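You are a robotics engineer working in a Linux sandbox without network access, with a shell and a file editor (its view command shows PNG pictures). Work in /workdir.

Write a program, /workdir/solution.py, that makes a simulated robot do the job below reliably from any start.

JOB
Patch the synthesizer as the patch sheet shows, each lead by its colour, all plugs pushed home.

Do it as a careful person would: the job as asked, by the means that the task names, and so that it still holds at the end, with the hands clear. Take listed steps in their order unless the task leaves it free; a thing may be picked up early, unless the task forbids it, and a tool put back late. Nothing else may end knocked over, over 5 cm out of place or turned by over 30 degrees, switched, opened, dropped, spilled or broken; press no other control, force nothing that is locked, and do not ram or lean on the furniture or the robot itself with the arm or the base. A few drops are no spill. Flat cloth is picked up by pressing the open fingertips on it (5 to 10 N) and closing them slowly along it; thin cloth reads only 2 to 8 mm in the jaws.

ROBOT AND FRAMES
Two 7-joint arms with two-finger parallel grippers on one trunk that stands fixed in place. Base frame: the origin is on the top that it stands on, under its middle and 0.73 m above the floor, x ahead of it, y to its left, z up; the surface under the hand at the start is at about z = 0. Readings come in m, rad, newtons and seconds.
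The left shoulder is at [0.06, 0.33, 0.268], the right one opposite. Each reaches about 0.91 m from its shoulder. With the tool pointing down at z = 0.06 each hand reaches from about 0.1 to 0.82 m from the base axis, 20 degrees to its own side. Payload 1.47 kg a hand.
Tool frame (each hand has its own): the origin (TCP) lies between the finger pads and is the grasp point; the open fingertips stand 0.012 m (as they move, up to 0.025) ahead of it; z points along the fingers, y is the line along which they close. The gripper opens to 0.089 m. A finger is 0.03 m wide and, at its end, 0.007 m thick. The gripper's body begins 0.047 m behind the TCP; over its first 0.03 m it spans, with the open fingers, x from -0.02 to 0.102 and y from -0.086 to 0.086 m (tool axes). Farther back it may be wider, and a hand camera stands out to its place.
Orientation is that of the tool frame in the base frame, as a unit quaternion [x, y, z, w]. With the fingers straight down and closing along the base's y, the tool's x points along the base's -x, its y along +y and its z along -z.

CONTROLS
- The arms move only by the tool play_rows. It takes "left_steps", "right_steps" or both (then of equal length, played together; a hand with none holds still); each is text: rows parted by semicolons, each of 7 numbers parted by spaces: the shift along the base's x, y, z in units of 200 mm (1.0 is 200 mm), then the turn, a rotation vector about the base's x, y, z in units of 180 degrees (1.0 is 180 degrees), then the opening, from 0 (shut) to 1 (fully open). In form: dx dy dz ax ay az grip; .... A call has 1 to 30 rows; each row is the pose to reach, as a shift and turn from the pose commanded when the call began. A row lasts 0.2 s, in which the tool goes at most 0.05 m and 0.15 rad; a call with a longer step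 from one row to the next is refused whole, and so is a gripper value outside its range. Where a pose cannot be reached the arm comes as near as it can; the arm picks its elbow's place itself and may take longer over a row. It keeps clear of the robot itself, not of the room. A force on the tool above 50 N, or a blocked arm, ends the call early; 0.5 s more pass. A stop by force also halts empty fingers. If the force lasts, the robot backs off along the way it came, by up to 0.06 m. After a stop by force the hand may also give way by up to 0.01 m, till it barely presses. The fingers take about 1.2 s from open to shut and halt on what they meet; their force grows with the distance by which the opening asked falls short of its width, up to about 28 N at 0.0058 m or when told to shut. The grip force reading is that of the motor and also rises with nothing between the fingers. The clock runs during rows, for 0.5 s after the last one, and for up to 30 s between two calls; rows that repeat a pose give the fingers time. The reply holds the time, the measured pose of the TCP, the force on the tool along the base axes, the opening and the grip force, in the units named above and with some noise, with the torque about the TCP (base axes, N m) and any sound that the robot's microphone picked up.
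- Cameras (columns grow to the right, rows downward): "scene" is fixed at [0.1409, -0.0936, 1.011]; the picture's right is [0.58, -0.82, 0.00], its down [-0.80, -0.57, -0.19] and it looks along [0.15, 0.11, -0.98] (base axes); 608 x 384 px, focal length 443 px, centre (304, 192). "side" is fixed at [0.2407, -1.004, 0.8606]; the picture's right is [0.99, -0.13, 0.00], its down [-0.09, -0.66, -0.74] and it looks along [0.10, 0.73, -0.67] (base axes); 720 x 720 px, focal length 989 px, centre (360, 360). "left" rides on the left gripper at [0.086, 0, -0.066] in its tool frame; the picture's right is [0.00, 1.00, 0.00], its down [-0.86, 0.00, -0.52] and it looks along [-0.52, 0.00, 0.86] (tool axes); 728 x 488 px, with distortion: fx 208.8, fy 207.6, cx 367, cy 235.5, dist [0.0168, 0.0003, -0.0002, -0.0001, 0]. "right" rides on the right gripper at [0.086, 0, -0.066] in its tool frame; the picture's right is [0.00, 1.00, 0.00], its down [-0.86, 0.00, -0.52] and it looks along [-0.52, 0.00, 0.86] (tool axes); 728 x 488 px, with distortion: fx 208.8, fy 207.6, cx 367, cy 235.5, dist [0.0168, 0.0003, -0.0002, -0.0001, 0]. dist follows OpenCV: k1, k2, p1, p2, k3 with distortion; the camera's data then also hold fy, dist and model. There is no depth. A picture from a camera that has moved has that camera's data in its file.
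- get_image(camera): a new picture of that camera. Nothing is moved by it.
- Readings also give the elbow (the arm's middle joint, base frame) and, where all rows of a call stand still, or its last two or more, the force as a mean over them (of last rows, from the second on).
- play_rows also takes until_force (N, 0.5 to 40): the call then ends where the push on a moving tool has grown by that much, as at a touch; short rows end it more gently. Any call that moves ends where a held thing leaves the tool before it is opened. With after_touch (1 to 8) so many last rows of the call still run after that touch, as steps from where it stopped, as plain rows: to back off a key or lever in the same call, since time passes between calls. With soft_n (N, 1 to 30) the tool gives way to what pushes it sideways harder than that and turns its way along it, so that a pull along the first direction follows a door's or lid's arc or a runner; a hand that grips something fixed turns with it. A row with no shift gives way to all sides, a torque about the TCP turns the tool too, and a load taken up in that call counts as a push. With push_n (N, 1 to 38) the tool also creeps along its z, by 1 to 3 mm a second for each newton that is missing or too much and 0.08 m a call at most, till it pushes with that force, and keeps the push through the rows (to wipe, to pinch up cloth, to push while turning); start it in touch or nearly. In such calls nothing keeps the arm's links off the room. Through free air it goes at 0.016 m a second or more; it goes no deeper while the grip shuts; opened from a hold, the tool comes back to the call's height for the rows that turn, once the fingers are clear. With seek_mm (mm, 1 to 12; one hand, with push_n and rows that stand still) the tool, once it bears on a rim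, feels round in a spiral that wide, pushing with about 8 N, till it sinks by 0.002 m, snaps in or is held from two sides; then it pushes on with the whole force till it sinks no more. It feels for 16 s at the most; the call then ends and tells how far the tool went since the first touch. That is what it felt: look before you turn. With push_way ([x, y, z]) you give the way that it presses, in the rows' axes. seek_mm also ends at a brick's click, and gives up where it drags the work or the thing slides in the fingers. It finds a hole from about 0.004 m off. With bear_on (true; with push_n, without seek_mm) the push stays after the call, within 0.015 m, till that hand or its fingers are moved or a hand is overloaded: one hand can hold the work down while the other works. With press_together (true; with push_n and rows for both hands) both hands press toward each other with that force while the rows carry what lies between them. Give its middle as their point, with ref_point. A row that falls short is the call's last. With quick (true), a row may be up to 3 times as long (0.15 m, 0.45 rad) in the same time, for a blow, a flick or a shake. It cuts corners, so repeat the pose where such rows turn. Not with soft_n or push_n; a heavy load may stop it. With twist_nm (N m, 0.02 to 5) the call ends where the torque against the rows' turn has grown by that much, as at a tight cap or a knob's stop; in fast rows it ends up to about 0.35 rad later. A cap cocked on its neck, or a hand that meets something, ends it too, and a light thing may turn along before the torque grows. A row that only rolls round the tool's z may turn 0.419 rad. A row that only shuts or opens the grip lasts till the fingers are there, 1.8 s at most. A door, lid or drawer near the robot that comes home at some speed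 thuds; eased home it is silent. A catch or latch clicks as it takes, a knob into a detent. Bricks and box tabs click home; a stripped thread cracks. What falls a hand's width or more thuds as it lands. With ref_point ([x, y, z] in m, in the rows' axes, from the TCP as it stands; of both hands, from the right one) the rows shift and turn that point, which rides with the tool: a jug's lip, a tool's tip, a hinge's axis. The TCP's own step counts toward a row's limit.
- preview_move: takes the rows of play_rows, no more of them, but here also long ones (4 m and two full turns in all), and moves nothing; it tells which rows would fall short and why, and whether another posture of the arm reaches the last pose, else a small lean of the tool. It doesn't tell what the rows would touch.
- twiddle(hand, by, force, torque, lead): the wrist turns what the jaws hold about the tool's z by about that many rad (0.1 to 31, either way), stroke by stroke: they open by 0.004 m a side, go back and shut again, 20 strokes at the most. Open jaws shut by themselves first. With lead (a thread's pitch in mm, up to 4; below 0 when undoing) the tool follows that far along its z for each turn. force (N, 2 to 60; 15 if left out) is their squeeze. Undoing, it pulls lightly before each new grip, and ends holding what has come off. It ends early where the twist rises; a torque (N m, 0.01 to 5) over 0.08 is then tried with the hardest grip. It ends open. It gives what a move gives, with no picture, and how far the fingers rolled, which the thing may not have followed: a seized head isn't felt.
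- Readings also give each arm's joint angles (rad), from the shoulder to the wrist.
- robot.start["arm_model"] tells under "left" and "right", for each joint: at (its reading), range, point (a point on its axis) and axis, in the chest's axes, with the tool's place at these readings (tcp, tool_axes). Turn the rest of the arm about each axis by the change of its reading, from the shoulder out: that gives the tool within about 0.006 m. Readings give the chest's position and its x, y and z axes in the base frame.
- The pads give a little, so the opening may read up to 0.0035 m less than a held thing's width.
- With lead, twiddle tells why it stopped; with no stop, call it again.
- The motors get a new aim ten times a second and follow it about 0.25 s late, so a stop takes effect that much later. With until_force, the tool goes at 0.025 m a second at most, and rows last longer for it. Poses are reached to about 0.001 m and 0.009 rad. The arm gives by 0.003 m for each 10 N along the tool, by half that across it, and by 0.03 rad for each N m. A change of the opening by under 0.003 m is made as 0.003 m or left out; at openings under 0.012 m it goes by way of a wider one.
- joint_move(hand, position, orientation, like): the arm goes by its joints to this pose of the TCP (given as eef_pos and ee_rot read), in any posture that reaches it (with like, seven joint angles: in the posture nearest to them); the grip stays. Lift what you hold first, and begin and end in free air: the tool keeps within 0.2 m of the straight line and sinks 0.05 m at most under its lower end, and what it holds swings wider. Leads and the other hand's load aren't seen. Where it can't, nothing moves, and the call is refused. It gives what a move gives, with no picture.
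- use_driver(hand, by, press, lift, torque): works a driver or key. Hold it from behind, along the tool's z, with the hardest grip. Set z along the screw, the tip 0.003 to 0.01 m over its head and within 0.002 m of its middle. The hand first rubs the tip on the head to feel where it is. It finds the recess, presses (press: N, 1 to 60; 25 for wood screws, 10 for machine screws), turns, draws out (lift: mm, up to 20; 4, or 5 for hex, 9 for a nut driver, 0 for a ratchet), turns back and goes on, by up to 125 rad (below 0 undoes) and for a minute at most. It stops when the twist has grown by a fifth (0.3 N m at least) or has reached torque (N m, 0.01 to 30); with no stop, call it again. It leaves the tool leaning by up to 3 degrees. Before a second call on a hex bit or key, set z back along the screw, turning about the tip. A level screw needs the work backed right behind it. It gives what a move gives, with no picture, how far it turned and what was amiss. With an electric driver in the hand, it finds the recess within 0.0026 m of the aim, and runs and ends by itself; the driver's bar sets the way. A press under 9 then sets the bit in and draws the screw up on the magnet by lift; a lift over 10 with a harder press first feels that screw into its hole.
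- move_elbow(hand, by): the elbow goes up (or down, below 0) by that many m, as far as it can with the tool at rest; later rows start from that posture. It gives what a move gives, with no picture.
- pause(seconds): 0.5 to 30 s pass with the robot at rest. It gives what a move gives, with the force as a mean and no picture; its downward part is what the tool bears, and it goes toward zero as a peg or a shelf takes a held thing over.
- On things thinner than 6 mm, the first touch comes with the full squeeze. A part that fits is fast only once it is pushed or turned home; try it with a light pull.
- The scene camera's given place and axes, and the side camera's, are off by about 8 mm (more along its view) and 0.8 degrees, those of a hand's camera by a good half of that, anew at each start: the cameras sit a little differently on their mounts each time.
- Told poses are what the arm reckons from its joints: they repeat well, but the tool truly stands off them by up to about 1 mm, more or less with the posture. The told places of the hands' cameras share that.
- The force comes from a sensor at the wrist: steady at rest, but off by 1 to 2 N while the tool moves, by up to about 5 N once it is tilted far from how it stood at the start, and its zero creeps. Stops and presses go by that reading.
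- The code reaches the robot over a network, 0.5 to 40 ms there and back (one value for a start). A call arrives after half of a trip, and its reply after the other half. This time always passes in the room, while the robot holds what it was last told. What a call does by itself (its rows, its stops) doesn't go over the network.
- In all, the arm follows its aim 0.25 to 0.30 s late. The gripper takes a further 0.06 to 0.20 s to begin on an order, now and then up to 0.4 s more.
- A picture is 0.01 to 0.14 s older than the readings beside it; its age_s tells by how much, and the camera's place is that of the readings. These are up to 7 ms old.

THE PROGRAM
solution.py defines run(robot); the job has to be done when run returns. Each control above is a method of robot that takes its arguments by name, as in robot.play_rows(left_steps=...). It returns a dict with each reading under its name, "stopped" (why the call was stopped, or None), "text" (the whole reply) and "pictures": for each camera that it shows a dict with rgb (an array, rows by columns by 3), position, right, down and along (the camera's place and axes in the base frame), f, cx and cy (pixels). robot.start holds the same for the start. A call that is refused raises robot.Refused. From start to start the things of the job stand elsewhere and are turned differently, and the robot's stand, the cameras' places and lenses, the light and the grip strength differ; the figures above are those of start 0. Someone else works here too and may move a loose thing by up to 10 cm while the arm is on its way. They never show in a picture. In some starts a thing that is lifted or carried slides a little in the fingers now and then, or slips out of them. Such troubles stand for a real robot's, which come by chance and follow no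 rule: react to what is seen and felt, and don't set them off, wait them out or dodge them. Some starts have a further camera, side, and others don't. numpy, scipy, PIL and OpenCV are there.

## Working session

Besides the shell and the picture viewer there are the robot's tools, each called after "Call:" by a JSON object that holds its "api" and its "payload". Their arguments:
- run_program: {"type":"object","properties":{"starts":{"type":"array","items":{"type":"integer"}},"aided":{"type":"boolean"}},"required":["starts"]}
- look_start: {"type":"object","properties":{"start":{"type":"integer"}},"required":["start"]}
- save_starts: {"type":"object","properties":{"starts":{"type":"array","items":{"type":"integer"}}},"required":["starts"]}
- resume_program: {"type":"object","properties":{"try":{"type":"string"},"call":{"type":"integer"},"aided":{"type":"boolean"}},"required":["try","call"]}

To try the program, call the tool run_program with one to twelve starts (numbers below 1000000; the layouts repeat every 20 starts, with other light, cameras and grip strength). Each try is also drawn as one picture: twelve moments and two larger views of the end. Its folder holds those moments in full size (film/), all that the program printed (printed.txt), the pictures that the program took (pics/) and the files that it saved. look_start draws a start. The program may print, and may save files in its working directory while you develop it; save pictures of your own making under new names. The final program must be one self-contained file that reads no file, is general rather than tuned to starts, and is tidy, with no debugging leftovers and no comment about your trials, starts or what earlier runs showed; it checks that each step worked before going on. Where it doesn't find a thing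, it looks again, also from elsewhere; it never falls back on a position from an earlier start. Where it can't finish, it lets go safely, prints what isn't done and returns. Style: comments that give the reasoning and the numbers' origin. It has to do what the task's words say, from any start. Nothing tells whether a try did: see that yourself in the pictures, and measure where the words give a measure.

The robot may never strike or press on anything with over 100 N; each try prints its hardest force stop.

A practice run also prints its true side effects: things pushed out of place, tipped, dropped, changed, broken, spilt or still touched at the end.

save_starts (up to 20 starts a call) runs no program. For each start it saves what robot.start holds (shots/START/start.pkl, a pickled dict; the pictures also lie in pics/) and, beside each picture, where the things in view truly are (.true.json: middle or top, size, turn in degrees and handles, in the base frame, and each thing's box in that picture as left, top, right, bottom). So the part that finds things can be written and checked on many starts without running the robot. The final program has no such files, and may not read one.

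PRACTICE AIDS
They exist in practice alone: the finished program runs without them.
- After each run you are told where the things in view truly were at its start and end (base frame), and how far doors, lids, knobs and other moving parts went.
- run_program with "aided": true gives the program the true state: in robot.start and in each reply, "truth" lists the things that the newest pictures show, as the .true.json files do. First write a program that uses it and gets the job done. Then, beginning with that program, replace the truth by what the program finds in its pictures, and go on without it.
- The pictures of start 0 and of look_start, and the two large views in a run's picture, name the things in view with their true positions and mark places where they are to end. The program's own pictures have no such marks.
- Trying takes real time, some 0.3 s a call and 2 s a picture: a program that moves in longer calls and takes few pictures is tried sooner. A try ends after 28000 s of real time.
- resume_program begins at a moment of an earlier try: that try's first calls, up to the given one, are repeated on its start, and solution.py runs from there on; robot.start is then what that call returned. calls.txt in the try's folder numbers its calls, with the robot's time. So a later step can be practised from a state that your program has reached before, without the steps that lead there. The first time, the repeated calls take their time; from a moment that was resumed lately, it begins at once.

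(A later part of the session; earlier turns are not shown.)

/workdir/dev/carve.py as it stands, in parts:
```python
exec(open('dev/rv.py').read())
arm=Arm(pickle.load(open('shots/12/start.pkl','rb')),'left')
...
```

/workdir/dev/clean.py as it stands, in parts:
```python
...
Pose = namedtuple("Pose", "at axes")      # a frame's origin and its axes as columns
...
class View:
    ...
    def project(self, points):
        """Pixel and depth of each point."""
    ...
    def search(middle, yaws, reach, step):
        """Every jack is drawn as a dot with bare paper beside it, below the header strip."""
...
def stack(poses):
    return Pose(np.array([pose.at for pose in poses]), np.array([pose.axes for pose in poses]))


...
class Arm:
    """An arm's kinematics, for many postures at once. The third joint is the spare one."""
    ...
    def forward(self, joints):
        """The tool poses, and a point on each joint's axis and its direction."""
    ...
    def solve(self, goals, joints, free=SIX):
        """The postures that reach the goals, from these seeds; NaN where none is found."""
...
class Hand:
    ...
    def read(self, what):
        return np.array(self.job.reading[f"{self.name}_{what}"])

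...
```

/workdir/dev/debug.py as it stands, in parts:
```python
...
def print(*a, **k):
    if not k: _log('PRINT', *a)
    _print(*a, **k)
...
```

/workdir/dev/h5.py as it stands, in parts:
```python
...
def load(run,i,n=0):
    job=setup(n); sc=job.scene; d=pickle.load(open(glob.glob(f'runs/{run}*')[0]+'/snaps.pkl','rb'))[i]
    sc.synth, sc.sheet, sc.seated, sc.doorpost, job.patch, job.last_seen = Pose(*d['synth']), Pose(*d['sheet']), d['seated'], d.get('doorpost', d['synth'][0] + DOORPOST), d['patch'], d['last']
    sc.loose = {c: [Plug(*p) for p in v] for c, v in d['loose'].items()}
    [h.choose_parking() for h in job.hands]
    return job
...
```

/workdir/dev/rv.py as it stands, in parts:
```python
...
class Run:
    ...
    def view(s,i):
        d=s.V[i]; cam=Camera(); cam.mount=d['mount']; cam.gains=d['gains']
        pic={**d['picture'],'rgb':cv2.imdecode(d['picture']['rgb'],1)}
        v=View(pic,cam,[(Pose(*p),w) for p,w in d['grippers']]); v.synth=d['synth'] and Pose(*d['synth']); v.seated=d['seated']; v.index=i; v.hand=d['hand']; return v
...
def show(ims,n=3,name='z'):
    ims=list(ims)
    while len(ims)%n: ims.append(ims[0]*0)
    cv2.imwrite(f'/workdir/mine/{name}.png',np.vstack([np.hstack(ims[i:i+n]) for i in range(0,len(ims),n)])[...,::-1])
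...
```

View /workdir/mine/z.png

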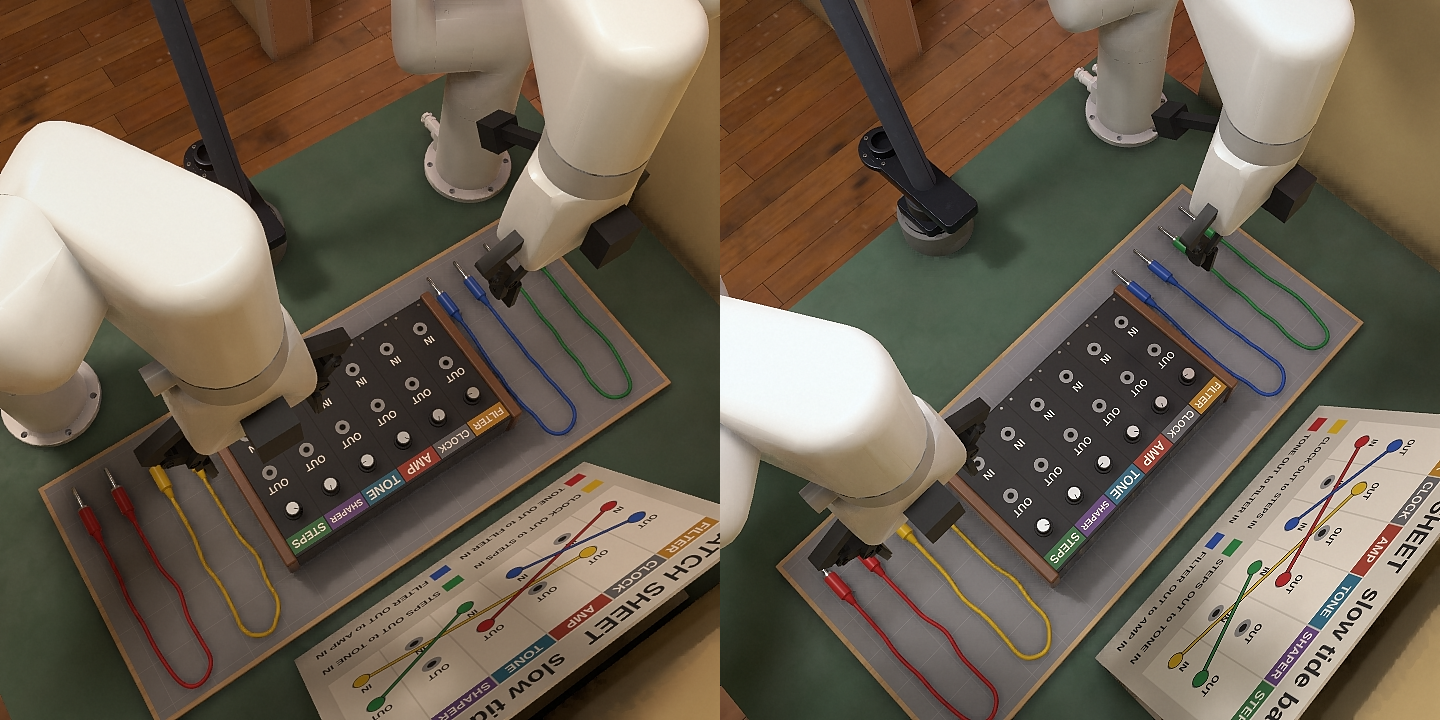

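```bash
cd /workdir && python3 dev/wall.py && grep -h "leant" runs/*/log.txt | grep -v NOTE | cut -c1-260 | sed 's/dq[0-9.]*//' | awk '{$1="";print}' | cut -c1-200 | tail -30
```

```text
 8] joint l #12 t19 [0.5582, 0.1107, 0.37] q [ 0.05 -0.1 0.32 1.89 0.15 0.94 -2.6 ] F [-0.1, -0.1, -0.2] w 0.0296 ['the left forearm leant on something, up to 83 N', 'hardest press of base, trunk or a
 9] joint l #13 t20 [0.5579, 0.1102, 0.3715] q [ 0.05 -0.1 0.32 1.89 0.14 0.94 -2.59] F [-0.2, -0.2, -0.1] w 0.0296 ['the left forearm leant on something, up to 53 N', 'hardest press of base, trunk or
 528] play_ l #256 t581 [0.2565, -0.0907, 0.289] q [ 1.22 -0.33 0.15 2.43 -1.02 0.8 -1.47] F [-0.4, 0.8, -0.4] w 0.036 3 ['the left forearm leant on something, up to 58 N', 'hardest press of base, tru
 529] play_ l #257 t583 [0.2528, -0.1039, 0.294] q [ 1.22 -0.29 0.17 2.37 -1. 0.83 -1.5 ] F [-0.6, 1.2, -0.5] w 0.036 3 ['the left forearm leant on something, up to 58 N', 'hardest press of base, trun
 577] play_ l #289 t650 [0.288, 0.1589, 0.2086] q [ 0.57 -0.09 0.04 2.2 0.05 1.63 2.46] F [0.0, 0.5, -0.3] w 0.0148 3.5 ['the left forearm leant on something, up to 58 N', 'hardest press of base, trun
 582] play_ l #290 t654 [0.2905, 0.1358, 0.2873] q [ 0.6 -0.11 0.09 1.98 0.02 1.83 2.44] F [0.1, 0.8, -0.2] w 0.0148 3.5 ['the left forearm leant on something, up to 12 N', 'hardest press of base, tru
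 play_ l #691 t1498 [0.2498, -0.0604, 0.2565] q [ 1.21 -0.28 0.14 2.37 -0.69 0.96 -1.54] F [0.9, 0.7, 0.0] w 0.036 3 ['the left forearm leant on something, up to 57 N', 'hardest press of base, trunk o
 play_ l #692 t1501 [0.2492, -0.0607, 0.314] q [ 1.22 -0.33 0.15 2.26 -0.62 1.09 -1.66] F [1.2, 0.9, 0.0] w 0.036 3 ['the left forearm leant on something, up to 10 N', 'hardest press of base, trunk or
 joint l #693 t1503 [0.2545, -0.0896, 0.3462] q [ 1.17 -0.33 0.18 2.21 -0.62 1. -1.71] F [1.0, 0.1, 0.4] w 0.036 ['the left forearm leant on something, up to 35 N', 'hardest press of base, trunk or ar
 joint l #694 t1505 [0.487, 0.0526, 0.648] q [ 0.45 -0.27 0.41 1.7 -1.2 1.14 -2.44] F [1.2, 0.7, -0.4] w 0.036 ['the left forearm leant on something, up to 15 N', 'hardest press of base, trunk or arm 
 17] play_ l #17 t33 [0.4612, 0.0793, 0.3469] q [-0.17 0.1 0.59 1.62 0.3 1.58 -3.06] F [-0.7, -0.3, -0.4] w 0.0296 6 ['the left forearm leant on something, up to 40 N', 'stops so far: 1', 'stopped in 
 18] joint l #18 t35 [0.3973, -0.0514, 0.2436] q [ 0.7 0.15 0.13 1.81 0.05 1.21 -2.38] F [-0.3, -0.4, 0.1] w 0.0296 ['the left forearm leant on something, up to 17 N', 'stops so far: 1']
 579] joint l #404 t852 [0.3869, 0.315, 0.2188] q [ 0.06 -0.48 -0.01 2.53 -0.01 1.1 -1.52] F [1.1, 0.5, 0.0] w 0.02 ['the left forearm leant on something, up to 6 N', 'stops so far: 1']
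 580] joint l #405 t854 [0.386, 0.3151, 0.3092] q [ 0.06 -0.52 -0.01 2.3 -0.01 1.37 -1.52] F [0.2, 0.4, -0.2] w 0.02 ['the left forearm leant on something, up to 12 N', 'stops so far: 1']
 joint l #1021 t2164 [0.4416, 0.27, 0.2346] q [ 0.01 -0.46 0.09 2.54 0.2 0.83 2.54] F [1.3, 0.4, 0.4] w 0.03 ['the left forearm leant on something, up to 54 N', 'hardest press of base, trunk or arm so
 joint l #1286 t2735 [0.4411, 0.2698, 0.2344] q [ 0.01 -0.47 0.1 2.54 0.2 0.83 2.57] F [1.5, 0.9, 0.4] w 0.028 ['the left forearm leant on something, up to 55 N', 'hardest press of base, trunk or arm 
 351] joint l #225 t478 [0.482, 0.1206, 0.3163] q [0.03 0.55 0.02 1.36 0.86 2.12 1.59] F [-0.4, -0.2, -0.9] w 0.0399 ['the left wrist leant on something, up to 10 N']
 352] joint l #226 t479 [0.4478, 0.0907, 0.2993] q [0.09 0.45 0.03 1.57 0.86 2.01 1.55] F [-0.5, -0.3, -1.1] w 0.0399 ['the left wrist leant on something, up to 11 N']
 469] play_ l #297 t639 [0.329, 0.1005, 0.341] q [ 0.25 -0.41 -0.12 2.36 0.91 1.54 1.07] F [0.4, 0.7, -1.7] w 0.0147 3.5 ['the left forearm leant on something, up to 46 N', 'hardest press of base, tru
 279] joint l #194 t402 [0.2347, 0.3136, 0.3028] q [-0.62 -0.93 0.01 2.58 0.46 1.84 2.02] F [-0.1, 0.0, -0.3] w 0.03 ['the left forearm leant on something, up to 140 N', 'stops so far: 1', 'stopped (l
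 279] joint l #195 t403 [0.2348, 0.3135, 0.313] q [-0.62 -0.93 0.01 2.55 0.46 1.86 2.03] F [-0.1, 0.0, -0.4] w 0.03 ['the left forearm leant on something, up to 18 N', 'stops so far: 2', 'stopped (lef
 280] joint l #196 t404 [0.2407, 0.3135, 0.3149] q [-0.61 -0.91 0.02 2.54 0.46 1.85 2.04] F [-0.2, -0.1, -0.5] w 0.03 ['the left forearm leant on something, up to 46 N', 'stops so far: 3', 'stopped (l
 281] joint l #197 t406 [0.1833, 0.2078, 0.3701] q [-0.51 -1.39 -0.23 2.79 0.82 2. 1.08] F [0.0, 0.1, -0.3] w 0.03 ['the left forearm leant on something, up to 6 N', 'stops so far: 3']
 282] joint l #198 t408 [0.2527, 0.2536, 0.3984] q [-0.02 -1.36 -0.26 2.67 0.54 1.47 0.64] F [-0.2, -0.2, -0.3] w 0.03 ['the left forearm leant on something, up to 40 N', 'stops so far: 4', 'stopped (
 323] joint l #242 t483 [0.2363, 0.3171, 0.3018] q [-0.6 -0.92 0.01 2.57 0.44 1.83 2.04] F [-0.6, -0.3, -0.6] w 0.03 ['the left forearm leant on something, up to 169 N', 'stops so far: 5', 'stopped (l
 324] joint l #243 t484 [0.236, 0.3164, 0.3199] q [-0.6 -0.91 0.01 2.52 0.44 1.87 2.06] F [-0.4, -0.1, -0.7] w 0.03 ['the left forearm leant on something, up to 8 N', 'stops so far: 5']
 324] joint l #244 t484 [0.2398, 0.3164, 0.3188] q [-0.6 -0.9 0.02 2.52 0.44 1.86 2.06] F [-0.7, -0.3, -0.5] w 0.03 ['the left forearm leant on something, up to 31 N', 'stops so far: 6', 'stopped (lef
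 325] joint l #245 t485 [0.2432, 0.3166, 0.32] q [-0.59 -0.89 0.02 2.51 0.44 1.85 2.06] F [-0.8, -0.2, -0.5] w 0.03 ['the left forearm leant on something, up to 46 N', 'stops so far: 7', 'stopped (lef
 326] joint l #246 t487 [0.2767, 0.2557, 0.3456] q [ 0.04 -0.82 -0.19 2.44 0.42 1.66 1.5 ] F [-0.7, 0.0, -0.4] w 0.03 ['the left forearm leant on something, up to 6 N', 'stops so far: 7']
 604] play_ l #339 t782 [0.2169, 0.0396, 0.1533] q [ 0.81 -0.7 0.47 3. -0.04 0.4 -2.31] F [0.2, -1.0, -0.5] w 0.0151 3.5 ['the left forearm leant on something, up to 55 N', 'hardest press of base, tru
```

View /workdir/mine/z.png

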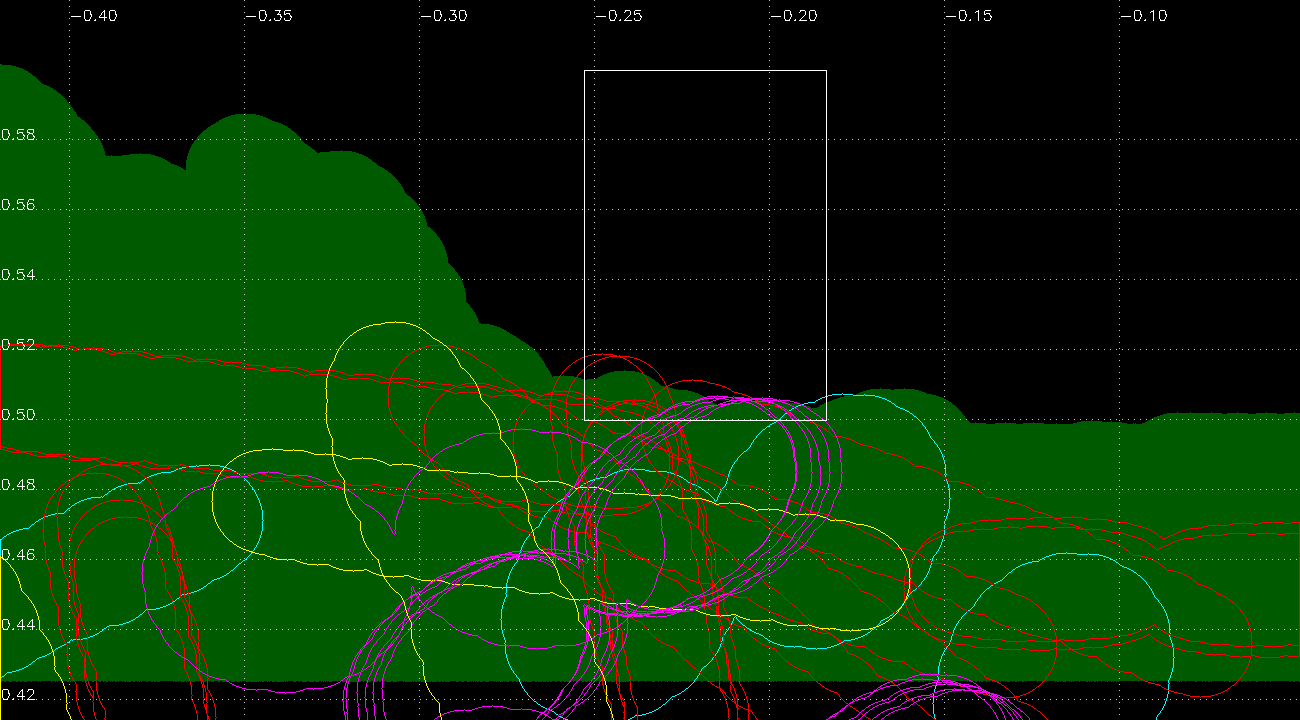

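```bash
cd /workdir && cat > dev/k2.py <<'E'
import pickle,json,cv2,numpy as np,sys
cam=sys.argv[1]; ims=[]
for n in map(int,sys.argv[2:]):
    st=pickle.load(open(f'shots/{n}/start.pkl','rb')); p=st['pictures'][cam]
    s=np.array([t for t in json.load(open(f'shots/{n}/pics/000_scene.true.json'))['things'] if t['name']=='desktop synthesizer'][0]['centre'][:2]+[0])
    k=420; xs=0.5-np.arange(int(1.0*k))/k; ys=0.65-np.arange(int(1.0*k))/k
    P=np.stack(np.broadcast_arrays(xs[:,None],ys[None,:],0.),-1)+s-p['position']
    d=P@p['along']; u=P@p['right']/d*p['f']+p['cx']; v=P@p['down']/d*p['f']+p['cy']
    im=cv2.remap(p['rgb'],u.astype('f4'),v.astype('f4'),cv2.INTER_CUBIC); im=np.clip(im*1.4,0,255).astype('u1')
    px=lambda x,y:(int((0.65-y)*k),int((0.5-x)*k))
    cv2.rectangle(im,px(0.16,0.37),px(-0.16,-0.37),(255,0,255),1)
    cv2.line(im,px(0.5,0.5),px(-0.256,0.5),(0,255,255),1); cv2.line(im,px(0.387,0.65),px(0.387,-0.4),(0,255,255),1); cv2.line(im,px(-0.256,0.65),px(-0.256,0.5),(0,255,255),1)
    cv2.putText(im,'%d %.3f %.3f'%(n,*s[:2]),(100,410),0,0.5,(255,255,0),1); ims.append(im)
while len(ims)%4: ims.append(ims[0]*0)
cv2.imwrite('mine/z.png',np.vstack([np.hstack(ims[i:i+4]) for i in range(0,len(ims),4)])[...,::-1])
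E
python3 dev/k2.py scene 0 1 2 3 4 5 6 7 9 10 12 13
```

```text
(no output)
```

View /workdir/mine/z.png

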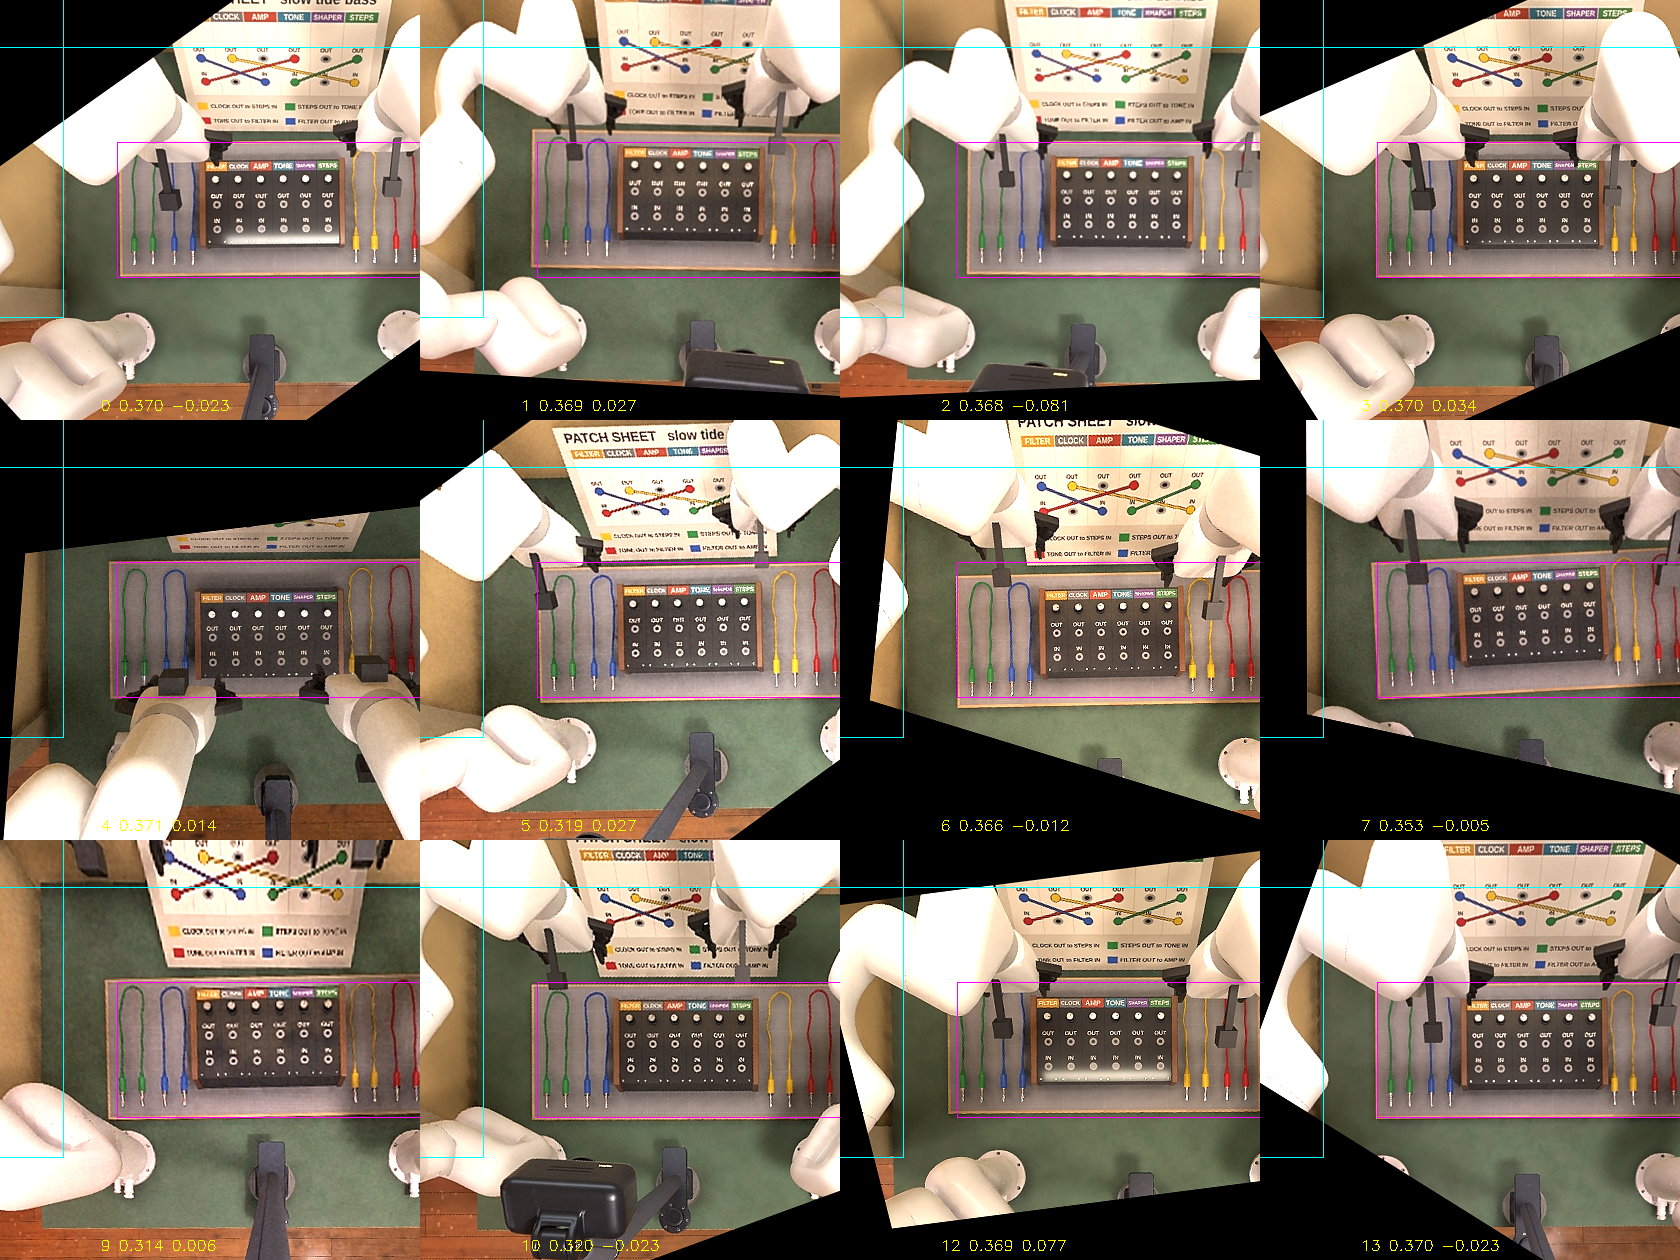

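```bash
cd /workdir && cat > dev/k3.py <<'E'
exec(open('dev/rv.py').read())
ims=[]
for name in sys.argv[1:]:
    r=Run(name); n=int(name.split('start')[1])%20
    s=np.array([t for t in json.load(open(f'shots/{n}/pics/000_scene.true.json'))['things'] if t['name']=='desktop synthesizer'][0]['centre'][:2]+[0])
    k=700; xs=0.5-np.arange(int(1.0*k))/k; ys=0.62-np.arange(int(0.34*k))/k
    P=(np.stack(np.broadcast_arrays(xs[:,None],ys[None,:],0.),-1)+s); 
    L=[]
    for i in range(11,len(r.V)):
        v=r.view(i)
        if v.at[1]-s[1]<0.1: continue
        uv,d=v.project(P.reshape(-1,3)); uv=uv.reshape(*P.shape[:2],2).astype('f4'); d=d.reshape(P.shape[:2])
        im=cv2.remap(v.rgb.astype('f4'),uv[...,0],uv[...,1],cv2.INTER_LINEAR); cov=cv2.remap(1-v.covered.astype('f4'),uv[...,0],uv[...,1],cv2.INTER_LINEAR)
        im[(cov<0.9)|(d<0.05)]=np.nan; L.append(im)
    im=np.nan_to_num(np.nanmedian(L,0)); im=np.clip(im*1.6,0,255).astype('u1')
    px=lambda x,y:(int((0.62-y)*k),int((0.5-x)*k))
    cv2.rectangle(im,px(0.16,0.37),px(-0.16,-0.37),(255,0,255),1)
    for y in (0.48,0.5,0.52): im[::5,px(0,y)[0]]=(0,255,255)
    for x in (0.38,0.4,0.42,-0.256,-0.4): im[px(x,0)[1],::5]=(0,255,255)
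    cv2.putText(im,'%d %.3f %.3f'%(n,*s[:2]),(10,690),0,0.5,(255,255,0),1); ims.append(im)
show(ims,len(ims))
E
python3 dev/k3.py 024_start40 024_start42 024_start46 024_start50 020_start9 020_start5 020_start12 021_start3 2>&1 | grep -v -i "warn\|nanmed"
```

```text
(no output)
```

View /workdir/mine/z.png

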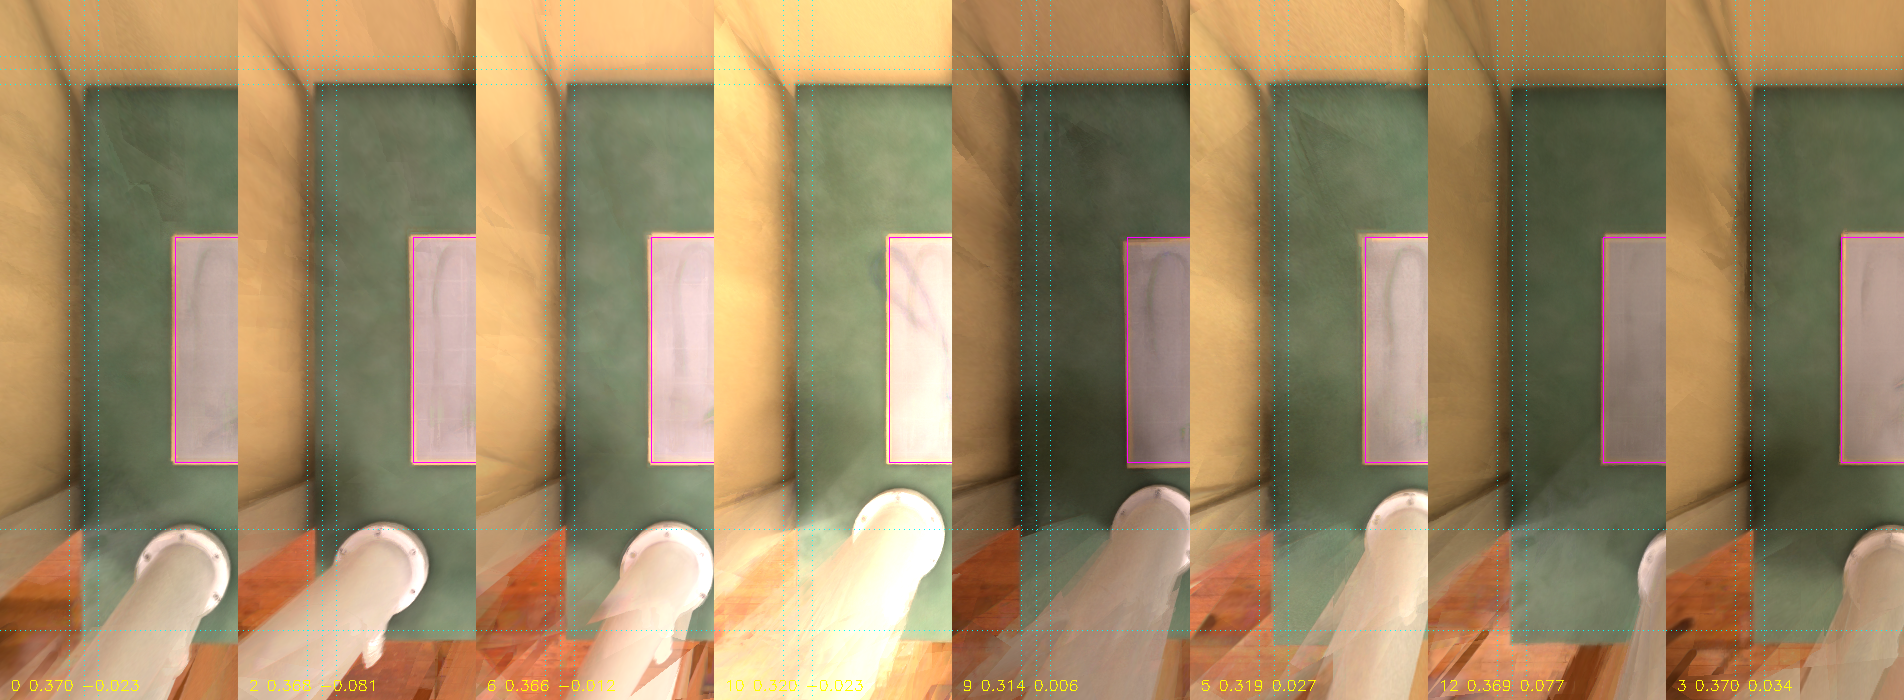

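```bash
cd /workdir && python3 - <<'E'
import cv2,numpy as np,pickle
np.set_printoptions(precision=3,suppress=True)
ims=[cv2.resize(cv2.imread(f'/workdir/shots/{n}/pics/000_scene.png'),(800,505)) for n in (10,1,2,9)]
cv2.imwrite('/workdir/mine/z.png',np.vstack([np.hstack(ims[:2]),np.hstack(ims[2:])]))
for n in list(range(20))+[1130,1029]:
    st=pickle.load(open(f'shots/{n}/start.pkl','rb')); print(n,{k:np.array(v['position']) for k,v in st['pictures'].items() if k in('scene','side')})
E
ls runs/024_start50/pics | head; cat runs/024_start50/pics/000_scene.json 2>/dev/null | head -20
```

```text
0 {'scene': array([ 0.141, -0.094,  1.011]), 'side': array([ 0.241, -1.004,  0.861])}
1 {'scene': array([-0.138,  0.05 ,  1.288]), 'side': array([ 0.555, -0.219,  0.967])}
2 {'scene': array([-0.114, -0.087,  1.3  ]), 'side': array([ 0.56 , -0.302,  0.976])}
3 {'scene': array([ 0.097, -0.02 ,  1.   ]), 'side': array([ 0.11 , -0.632,  0.653])}
4 {'scene': array([0.599, 0.054, 0.992]), 'side': array([ 0.034, -0.69 ,  0.536])}
5 {'scene': array([-0.036, -0.2  ,  1.32 ]), 'side': array([0.55 , 0.089, 0.99 ])}
6 {'scene': array([0.039, 0.06 , 0.981]), 'side': array([ 0.622, -0.086,  0.981])}
7 {'scene': array([0.003, 0.022, 0.98 ]), 'side': array([ 0.608, -0.163,  0.98 ])}
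8 {'scene': array([ 0.158, -0.025,  1.018]), 'side': array([ 0.061, -0.775,  0.441])}
9 {'scene': array([-0.092, -0.002,  0.779]), 'side': array([0.103, 0.104, 1.014])}
10 {'scene': array([-0.176, -0.149,  1.287]), 'side': array([ 0.574, -0.188,  0.966])}
11 {'scene': array([0.198, 0.059, 1.025]), 'side': array([ 0.045, -0.702,  0.489])}
12 {'scene': array([0.155, 0.07 , 1.017]), 'side': array([ 0.594, -0.512,  0.732])}
13 {'scene': array([0.059, 0.091, 0.982]), 'side': array([ 0.005, -0.674,  0.61 ])}
14 {'scene': array([0.159, 0.093, 1.015]), 'side': array([ 0.17 , -0.764,  0.412])}
15 {'scene': array([0.045, 0.101, 0.985]), 'side': array([ 0.575, -0.502,  0.751])}
16 {'scene': array([-0.087,  0.002,  0.783]), 'side': array([0.176, 0.032, 1.02 ])}
17 {'scene': array([ 0.112, -0.019,  1.007]), 'side': array([ 0.555, -0.696,  0.643])}
18 {'scene': array([0.108, 0.034, 1.003]), 'side': array([ 0.501, -0.306,  1.34 ])}
19 {'scene': array([-0.088,  0.008,  0.783]), 'side': array([ 0.174, -0.028,  1.021])}
1130 {'scene': array([ 0.103, -0.029,  1.017]), 'side': array([-0.025, -0.78 ,  0.375])}
1029 {'scene': array([ 0.074, -0.052,  1.011]), 'side': array([ 0.196, -0.924,  0.938])}
000_left.json
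000_left.png
000_right.json
000_right.png
000_scene.json
000_scene.png
000_side.json
000_side.png
001_left.json
001_left.png
{"position": [-0.0217, 0.0891, 0.9707], "right": [-0.2425, -0.9702, 0.0], "down": [-0.9006, 0.2251, -0.3717], "along": [0.3606, -0.0901, -0.9283], "f": 527.5, "cx": 304.0, "cy": 192.0, "age_s": 0.073}
```

View /workdir/mine/z.png

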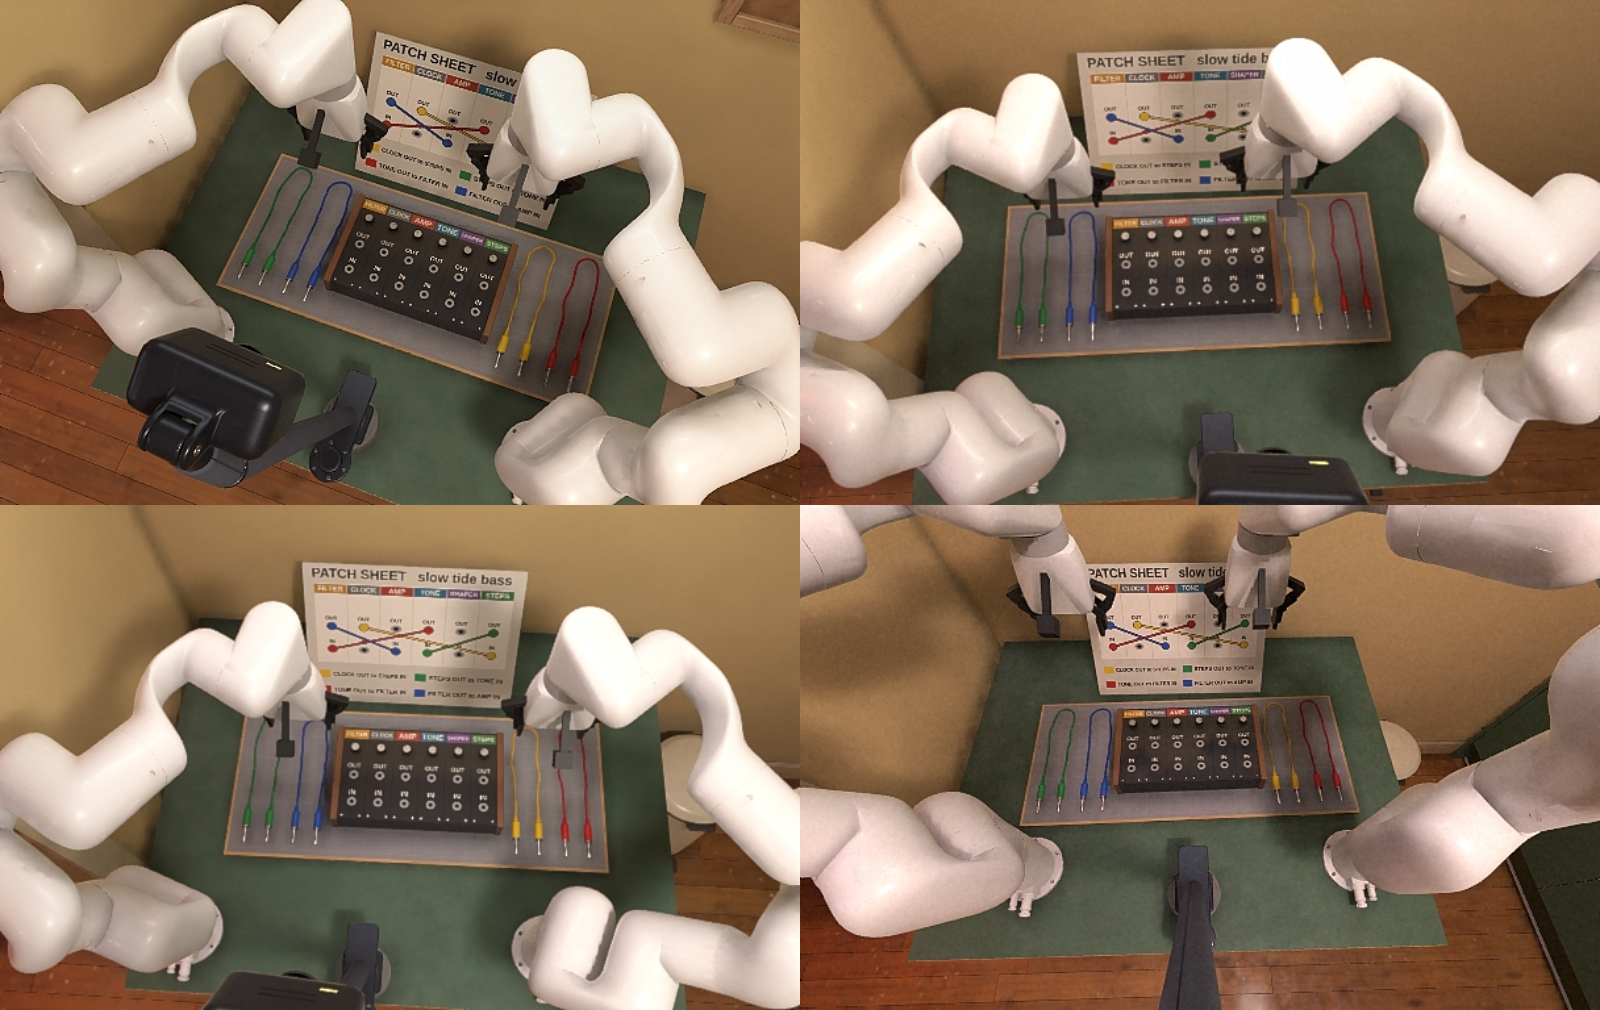

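```bash
cd /workdir && cat > dev/k4.py <<'E'
exec(open('dev/clean.py').read()); import pickle,glob,re,json
np.set_printoptions(precision=2,suppress=True,linewidth=200)
st=pickle.load(open('shots/12/start.pkl','rb')); arms={'l':Arm(st,'left'),'r':Arm(st,'right')}
print(arms['l'].low,arms['l'].high, np.array(st['arm_model']['left']['range']).T)
D={'l':[],'r':[]}
for f in sorted(glob.glob('runs/02[0-9]*/log.txt')):
    last={}
    for l in open(f):
        m=re.search(r'(joint|play_) ([lr]) #(\d+) .* q \[([^]]*)\]',l)
        if not m: continue
        q=np.array(m.group(4).split(),float); h=m.group(2)
        if m.group(1)=='play_' and h in last: D[h].append((last[h],q,f[5:16]+'#'+m.group(3),'leant' in l))
        last[h]=q
out=[]
for h,L in D.items():
    arm=arms[h]; A=np.array([x[0] for x in L]); B=np.array([x[1] for x in L])
    TA,TB=arm.forward(A)[0],arm.forward(B)[0]; q=A.copy()
    spin=Rotation.from_matrix(TB.axes@TA.axes.transpose(0,2,1)).as_rotvec()
    for s in np.linspace(0,1,9)[1:]:
        q=arm.solve(Pose(TA.at+s*(TB.at-TA.at),Rotation.from_rotvec(spin*s).as_matrix()@TA.axes),np.nan_to_num(q),Arm.SEVEN)
    e=np.nan_to_num(np.linalg.norm(arm.forward(np.nan_to_num(q))[1][:,3]-arm.forward(B)[1][:,3],axis=1))
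    print(h,len(L),np.percentile(e,[50,90,97,99,100])*1000)
    for i in np.argsort(-e)[:22]: print(h,L[i][2],'%.0f'%(e[i]*1000),'d%.0f'%(1000*np.linalg.norm(TA.at[i]-TB.at[i])),A[i],B[i],'pred',q[i,2].round(2),L[i][3])
E
python3 dev/k4.py
```

```text
[-3.05 -2.02 -3.05 -0.05 -3.05 -1.66 -3.05] [3.05 2.06 3.05 3.04 3.05 3.11 3.05] [[-3.05 -2.02 -3.05 -0.05 -3.05 -1.66 -3.05]
 [ 3.05  2.06  3.05  3.16  3.05  3.11  3.05]]
l 2243 [ 0.18  1.43  2.85  4.19 23.34]
l 021_start3/#223 23 d90 [ 1.08 -0.   -0.8   2.48  0.06  1.41  2.98] [ 1.   -0.46 -0.45  2.74  0.01  1.1   3.04] pred -0.6 False
l 021_start13#404 22 d42 [-0.07 -0.9   0.56  2.37  0.37  1.6  -2.9 ] [ 0.02 -0.96  0.55  2.43  0.47  1.42 -2.73] pred 0.59 False
l 024_start50#339 21 d5 [ 0.74 -0.72  0.59  2.99  0.15  0.4  -2.44] [ 0.81 -0.7   0.47  3.   -0.04  0.4  -2.31] pred 0.59 True
l 021_start10#318 18 d75 [ 1.13  1.1   0.49  0.42 -0.44  1.67  0.28] [ 0.88  0.59  0.53  1.34 -0.29  1.29  0.37] pred 0.7 False
l 020_start2/#1427 16 d94 [ 1.1   0.72  0.28  1.07 -0.1   1.34  1.34] [ 1.21  0.96  0.26  0.36 -0.13  1.79  1.34] pred 0.26 False
l 020_start5/#414 15 d64 [-0.21  0.08  0.4   2.48  0.15  1.48 -3.  ] [ 0.05 -0.46  0.4   2.77  0.38  1.34 -2.95] pred 0.5 False
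l 021_start10#297 11 d45 [ 0.22 -0.57 -0.14  2.46  0.78  1.4   1.4 ] [ 0.25 -0.41 -0.12  2.36  0.91  1.54  1.07] pred -0.2 True
l 021_start10#317 9 d6 [ 1.15  1.13  0.5   0.34 -0.45  1.71  0.26] [ 1.13  1.1   0.49  0.42 -0.44  1.67  0.28] pred 0.49 False
l 021_start10#315 9 d26 [ 0.96  0.84  0.58  0.94 -0.42  1.46  0.37] [ 1.14  1.12  0.51  0.38 -0.46  1.69  0.27] pred 0.51 False
l 020_start12#227 6 d81 [ 0.32 -0.03 -0.34  1.96 -0.04  2.16  3.02] [ 0.35 -0.3  -0.18  2.23  0.05  1.8   2.9 ] pred -0.24 False
l 020_start5/#858 6 d50 [ 0.67 -0.18  0.02  1.86  0.2   1.7  -0.31] [ 0.64 -0.47  0.08  2.21  0.03  1.4  -0.52] pred 0.04 False
l 021_start10#313 5 d72 [ 1.19  0.96  0.22  0.42 -0.18  1.76  0.23] [ 1.14  0.78  0.19  0.95 -0.13  1.42  0.25] pred 0.26 False
l 024_start40#194 5 d57 [ 1.12  0.12  0.15  2.14 -0.42  1.35 -0.86] [ 1.25  0.39  0.07  1.83 -0.54  1.54 -0.65] pred 0.13 False
l 021_start3/#237 5 d102 [ 0.85 -0.36  0.11  2.9   1.44  0.19  1.49] [ 0.53 -0.76  0.26  2.88  0.82  0.6   2.07] pred 0.24 False
l 024_start40#412 5 d40 [ 0.02 -0.95  0.25  2.72  0.99  1.07  2.84] [ 0.16 -0.99  0.38  2.87  1.53  0.72  2.75] pred 0.39 False
l 024_start46#434 5 d31 [ 0.46 -0.16 -0.06  1.98  0.55  1.77 -2.75] [ 0.4  -0.24  0.07  1.95  0.34  1.67 -2.76] pred 0.0 False
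l 021_start10#550 5 d43 [ 0.16 -0.76  0.22  2.47  0.46  1.25  0.01] [ 0.17 -0.85  0.3   2.59  0.67  0.98  0.07] pred 0.29 False
l 020_start2/#1130 5 d77 [-0.43 -0.93  0.58  2.62  0.89  1.5   1.62] [-0.41 -0.84  0.48  2.4   0.81  1.64  1.63] pred 0.49 False
l 024_start50#193 5 d20 [-0.08  0.1   0.2   2.57  0.18  1.25 -3.  ] [-0.17  0.17  0.29  2.57  0.16  1.18 -2.98] pred 0.2 False
l 020_start5/#406 4 d82 [ 0.24  0.04 -0.09  2.38  0.15  1.68 -3.02] [ 0.18  0.25 -0.02  2.41  0.16  1.44 -3.06] pred -0.08 False
l 020_start2/#826 4 d65 [-0.07 -0.32  0.75  2.11  0.23  1.29  0.9 ] [-0.12 -0.47  0.63  2.18  0.28  1.36  0.82] pred 0.61 False
l 020_start9/#754 4 d12 [ 1.25  0.4   0.06  2.02 -0.03  0.72  1.52] [ 1.29  0.43  0.02  2.01 -0.01  0.71  1.5 ] pred 0.06 False
r 2299 [  0.15   1.11   2.48   4.06 118.66]
r 021_start10#447 119 d74 [ 1.25  1.14  0.14  0.38 -0.52  2.29 -0.55] [ 1.19  1.05  0.17  0.75 -0.46  2.04 -0.43] pred 0.2 False
r 020_start5/#81 42 d92 [-0.76  0.    1.08  2.53  0.21  1.29 -2.95] [-0.28 -0.53  0.82  2.59  0.52  1.28 -2.97] pred 0.96 False
r 020_start9/#77 40 d73 [-0.88  0.22  1.    2.5   0.04  1.32 -2.88] [-0.48 -0.37  0.82  2.62  0.45  1.31 -3.06] pred 1.02 False
r 021_start10#461 40 d26 [ 1.18  1.22  0.18  0.38 -0.56  2.18 -0.58] [ 1.17  1.19  0.16  0.51 -0.52  2.1  -0.54] pred 0.2 False
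r 024_start50#72 40 d74 [-0.85  0.01  0.94  2.57  0.11  1.3  -2.96] [-0.38 -0.51  0.7   2.7   0.43  1.28 -3.05] pred 0.87 False
r 021_start10#69 10 d67 [-0.82  0.35  0.8   2.5  -0.13  1.28 -2.8 ] [-0.7  -0.21  0.87  2.64  0.28  1.27 -3.05] pred 0.97 False
r 021_start10#462 9 d37 [ 1.17  1.19  0.16  0.51 -0.52  2.1  -0.54] [ 1.24  1.26  0.14  0.36 -0.49  2.18 -0.52] pred 0.15 False
r 021_start10#445 8 d93 [ 1.16  1.06  0.23  0.81 -0.49  1.98 -0.39] [ 1.24  1.16  0.15  0.36 -0.52  2.28 -0.55] pred 0.16 False
r 020_start5/#73 8 d85 [-0.01  0.04  0.18  2.37  0.13  1.69 -3.02] [-0.1   0.26  0.28  2.41  0.09  1.43 -3.  ] pred 0.18 False
r 021_start10#468 7 d55 [ 1.3   1.04 -0.4   0.48 -0.17  2.25 -0.78] [ 1.41  0.94 -0.48  0.84 -0.09  2.   -0.72] pred -0.38 False
r 020_start5/#345 7 d41 [ 0.8  -0.28 -0.15  1.99  0.27  1.57 -2.88] [ 0.86 -0.45 -0.09  2.17 -0.04  1.43 -2.88] pred -0.04 False
r 021_start10#463 6 d19 [ 1.24  1.26  0.14  0.36 -0.49  2.18 -0.52] [ 1.31  1.2  -0.18  0.43 -0.23  2.16 -0.58] pred 0.02 False
r 021_start10#449 6 d15 [ 1.25  1.26  0.11  0.37 -0.46  2.18 -0.51] [ 1.31  1.21 -0.17  0.43 -0.23  2.16 -0.56] pred 0.01 False
r 021_start10#448 6 d14 [ 1.19  1.05  0.17  0.75 -0.46  2.04 -0.43] [ 1.25  1.26  0.11  0.37 -0.46  2.18 -0.51] pred 0.12 False
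r 020_start2/#217 5 d66 [ 1.16 -0.16  0.02  2.52 -0.28  0.82 -1.49] [ 1.15 -0.35  0.05  2.65 -0.59  0.92 -1.25] pred 0.1 False
r 024_start42#131 5 d47 [-0.06 -0.24  0.02  2.36  0.55  1.49  2.53] [-0.   -0.34  0.    2.48  0.78  1.36  2.74] pred 0.05 False
r 021_start6/#82 5 d22 [ 0.96 -0.45  0.13  2.68 -0.75  0.73 -1.53] [ 1.02 -0.49  0.09  2.65 -0.72  0.8  -1.58] pred 0.12 False
r 020_start12#153 5 d86 [ 1.14  0.4  -0.01  1.42  0.    1.32  0.61] [ 1.18  0.44 -0.06  1.61  0.03  1.09  0.59] pred -0.01 False
r 021_start10#467 5 d32 [ 1.26  0.93 -0.17  0.73 -0.3   2.1  -0.65] [ 1.3   1.04 -0.4   0.48 -0.17  2.25 -0.78] pred -0.2 False
r 020_start12#74 5 d89 [ 0.6  -0.17  0.08  2.44  0.13  1.07 -2.63] [ 0.67 -0.21  0.29  2.51 -0.32  0.68 -1.99] pred 0.36 False
r 024_start42#210 4 d78 [ 1.14  0.05 -0.01  2.34  0.09  0.81 -1.84] [ 1.2  -0.22 -0.02  2.53 -0.35  0.88 -1.45] pred 0.04 False
r 020_start9/#163 4 d88 [ 1.04  0.07  0.13  1.86 -0.01  1.22  2.75] [ 1.15  0.15  0.03  2.02 -0.    0.97  2.75] pred 0.14 False
```

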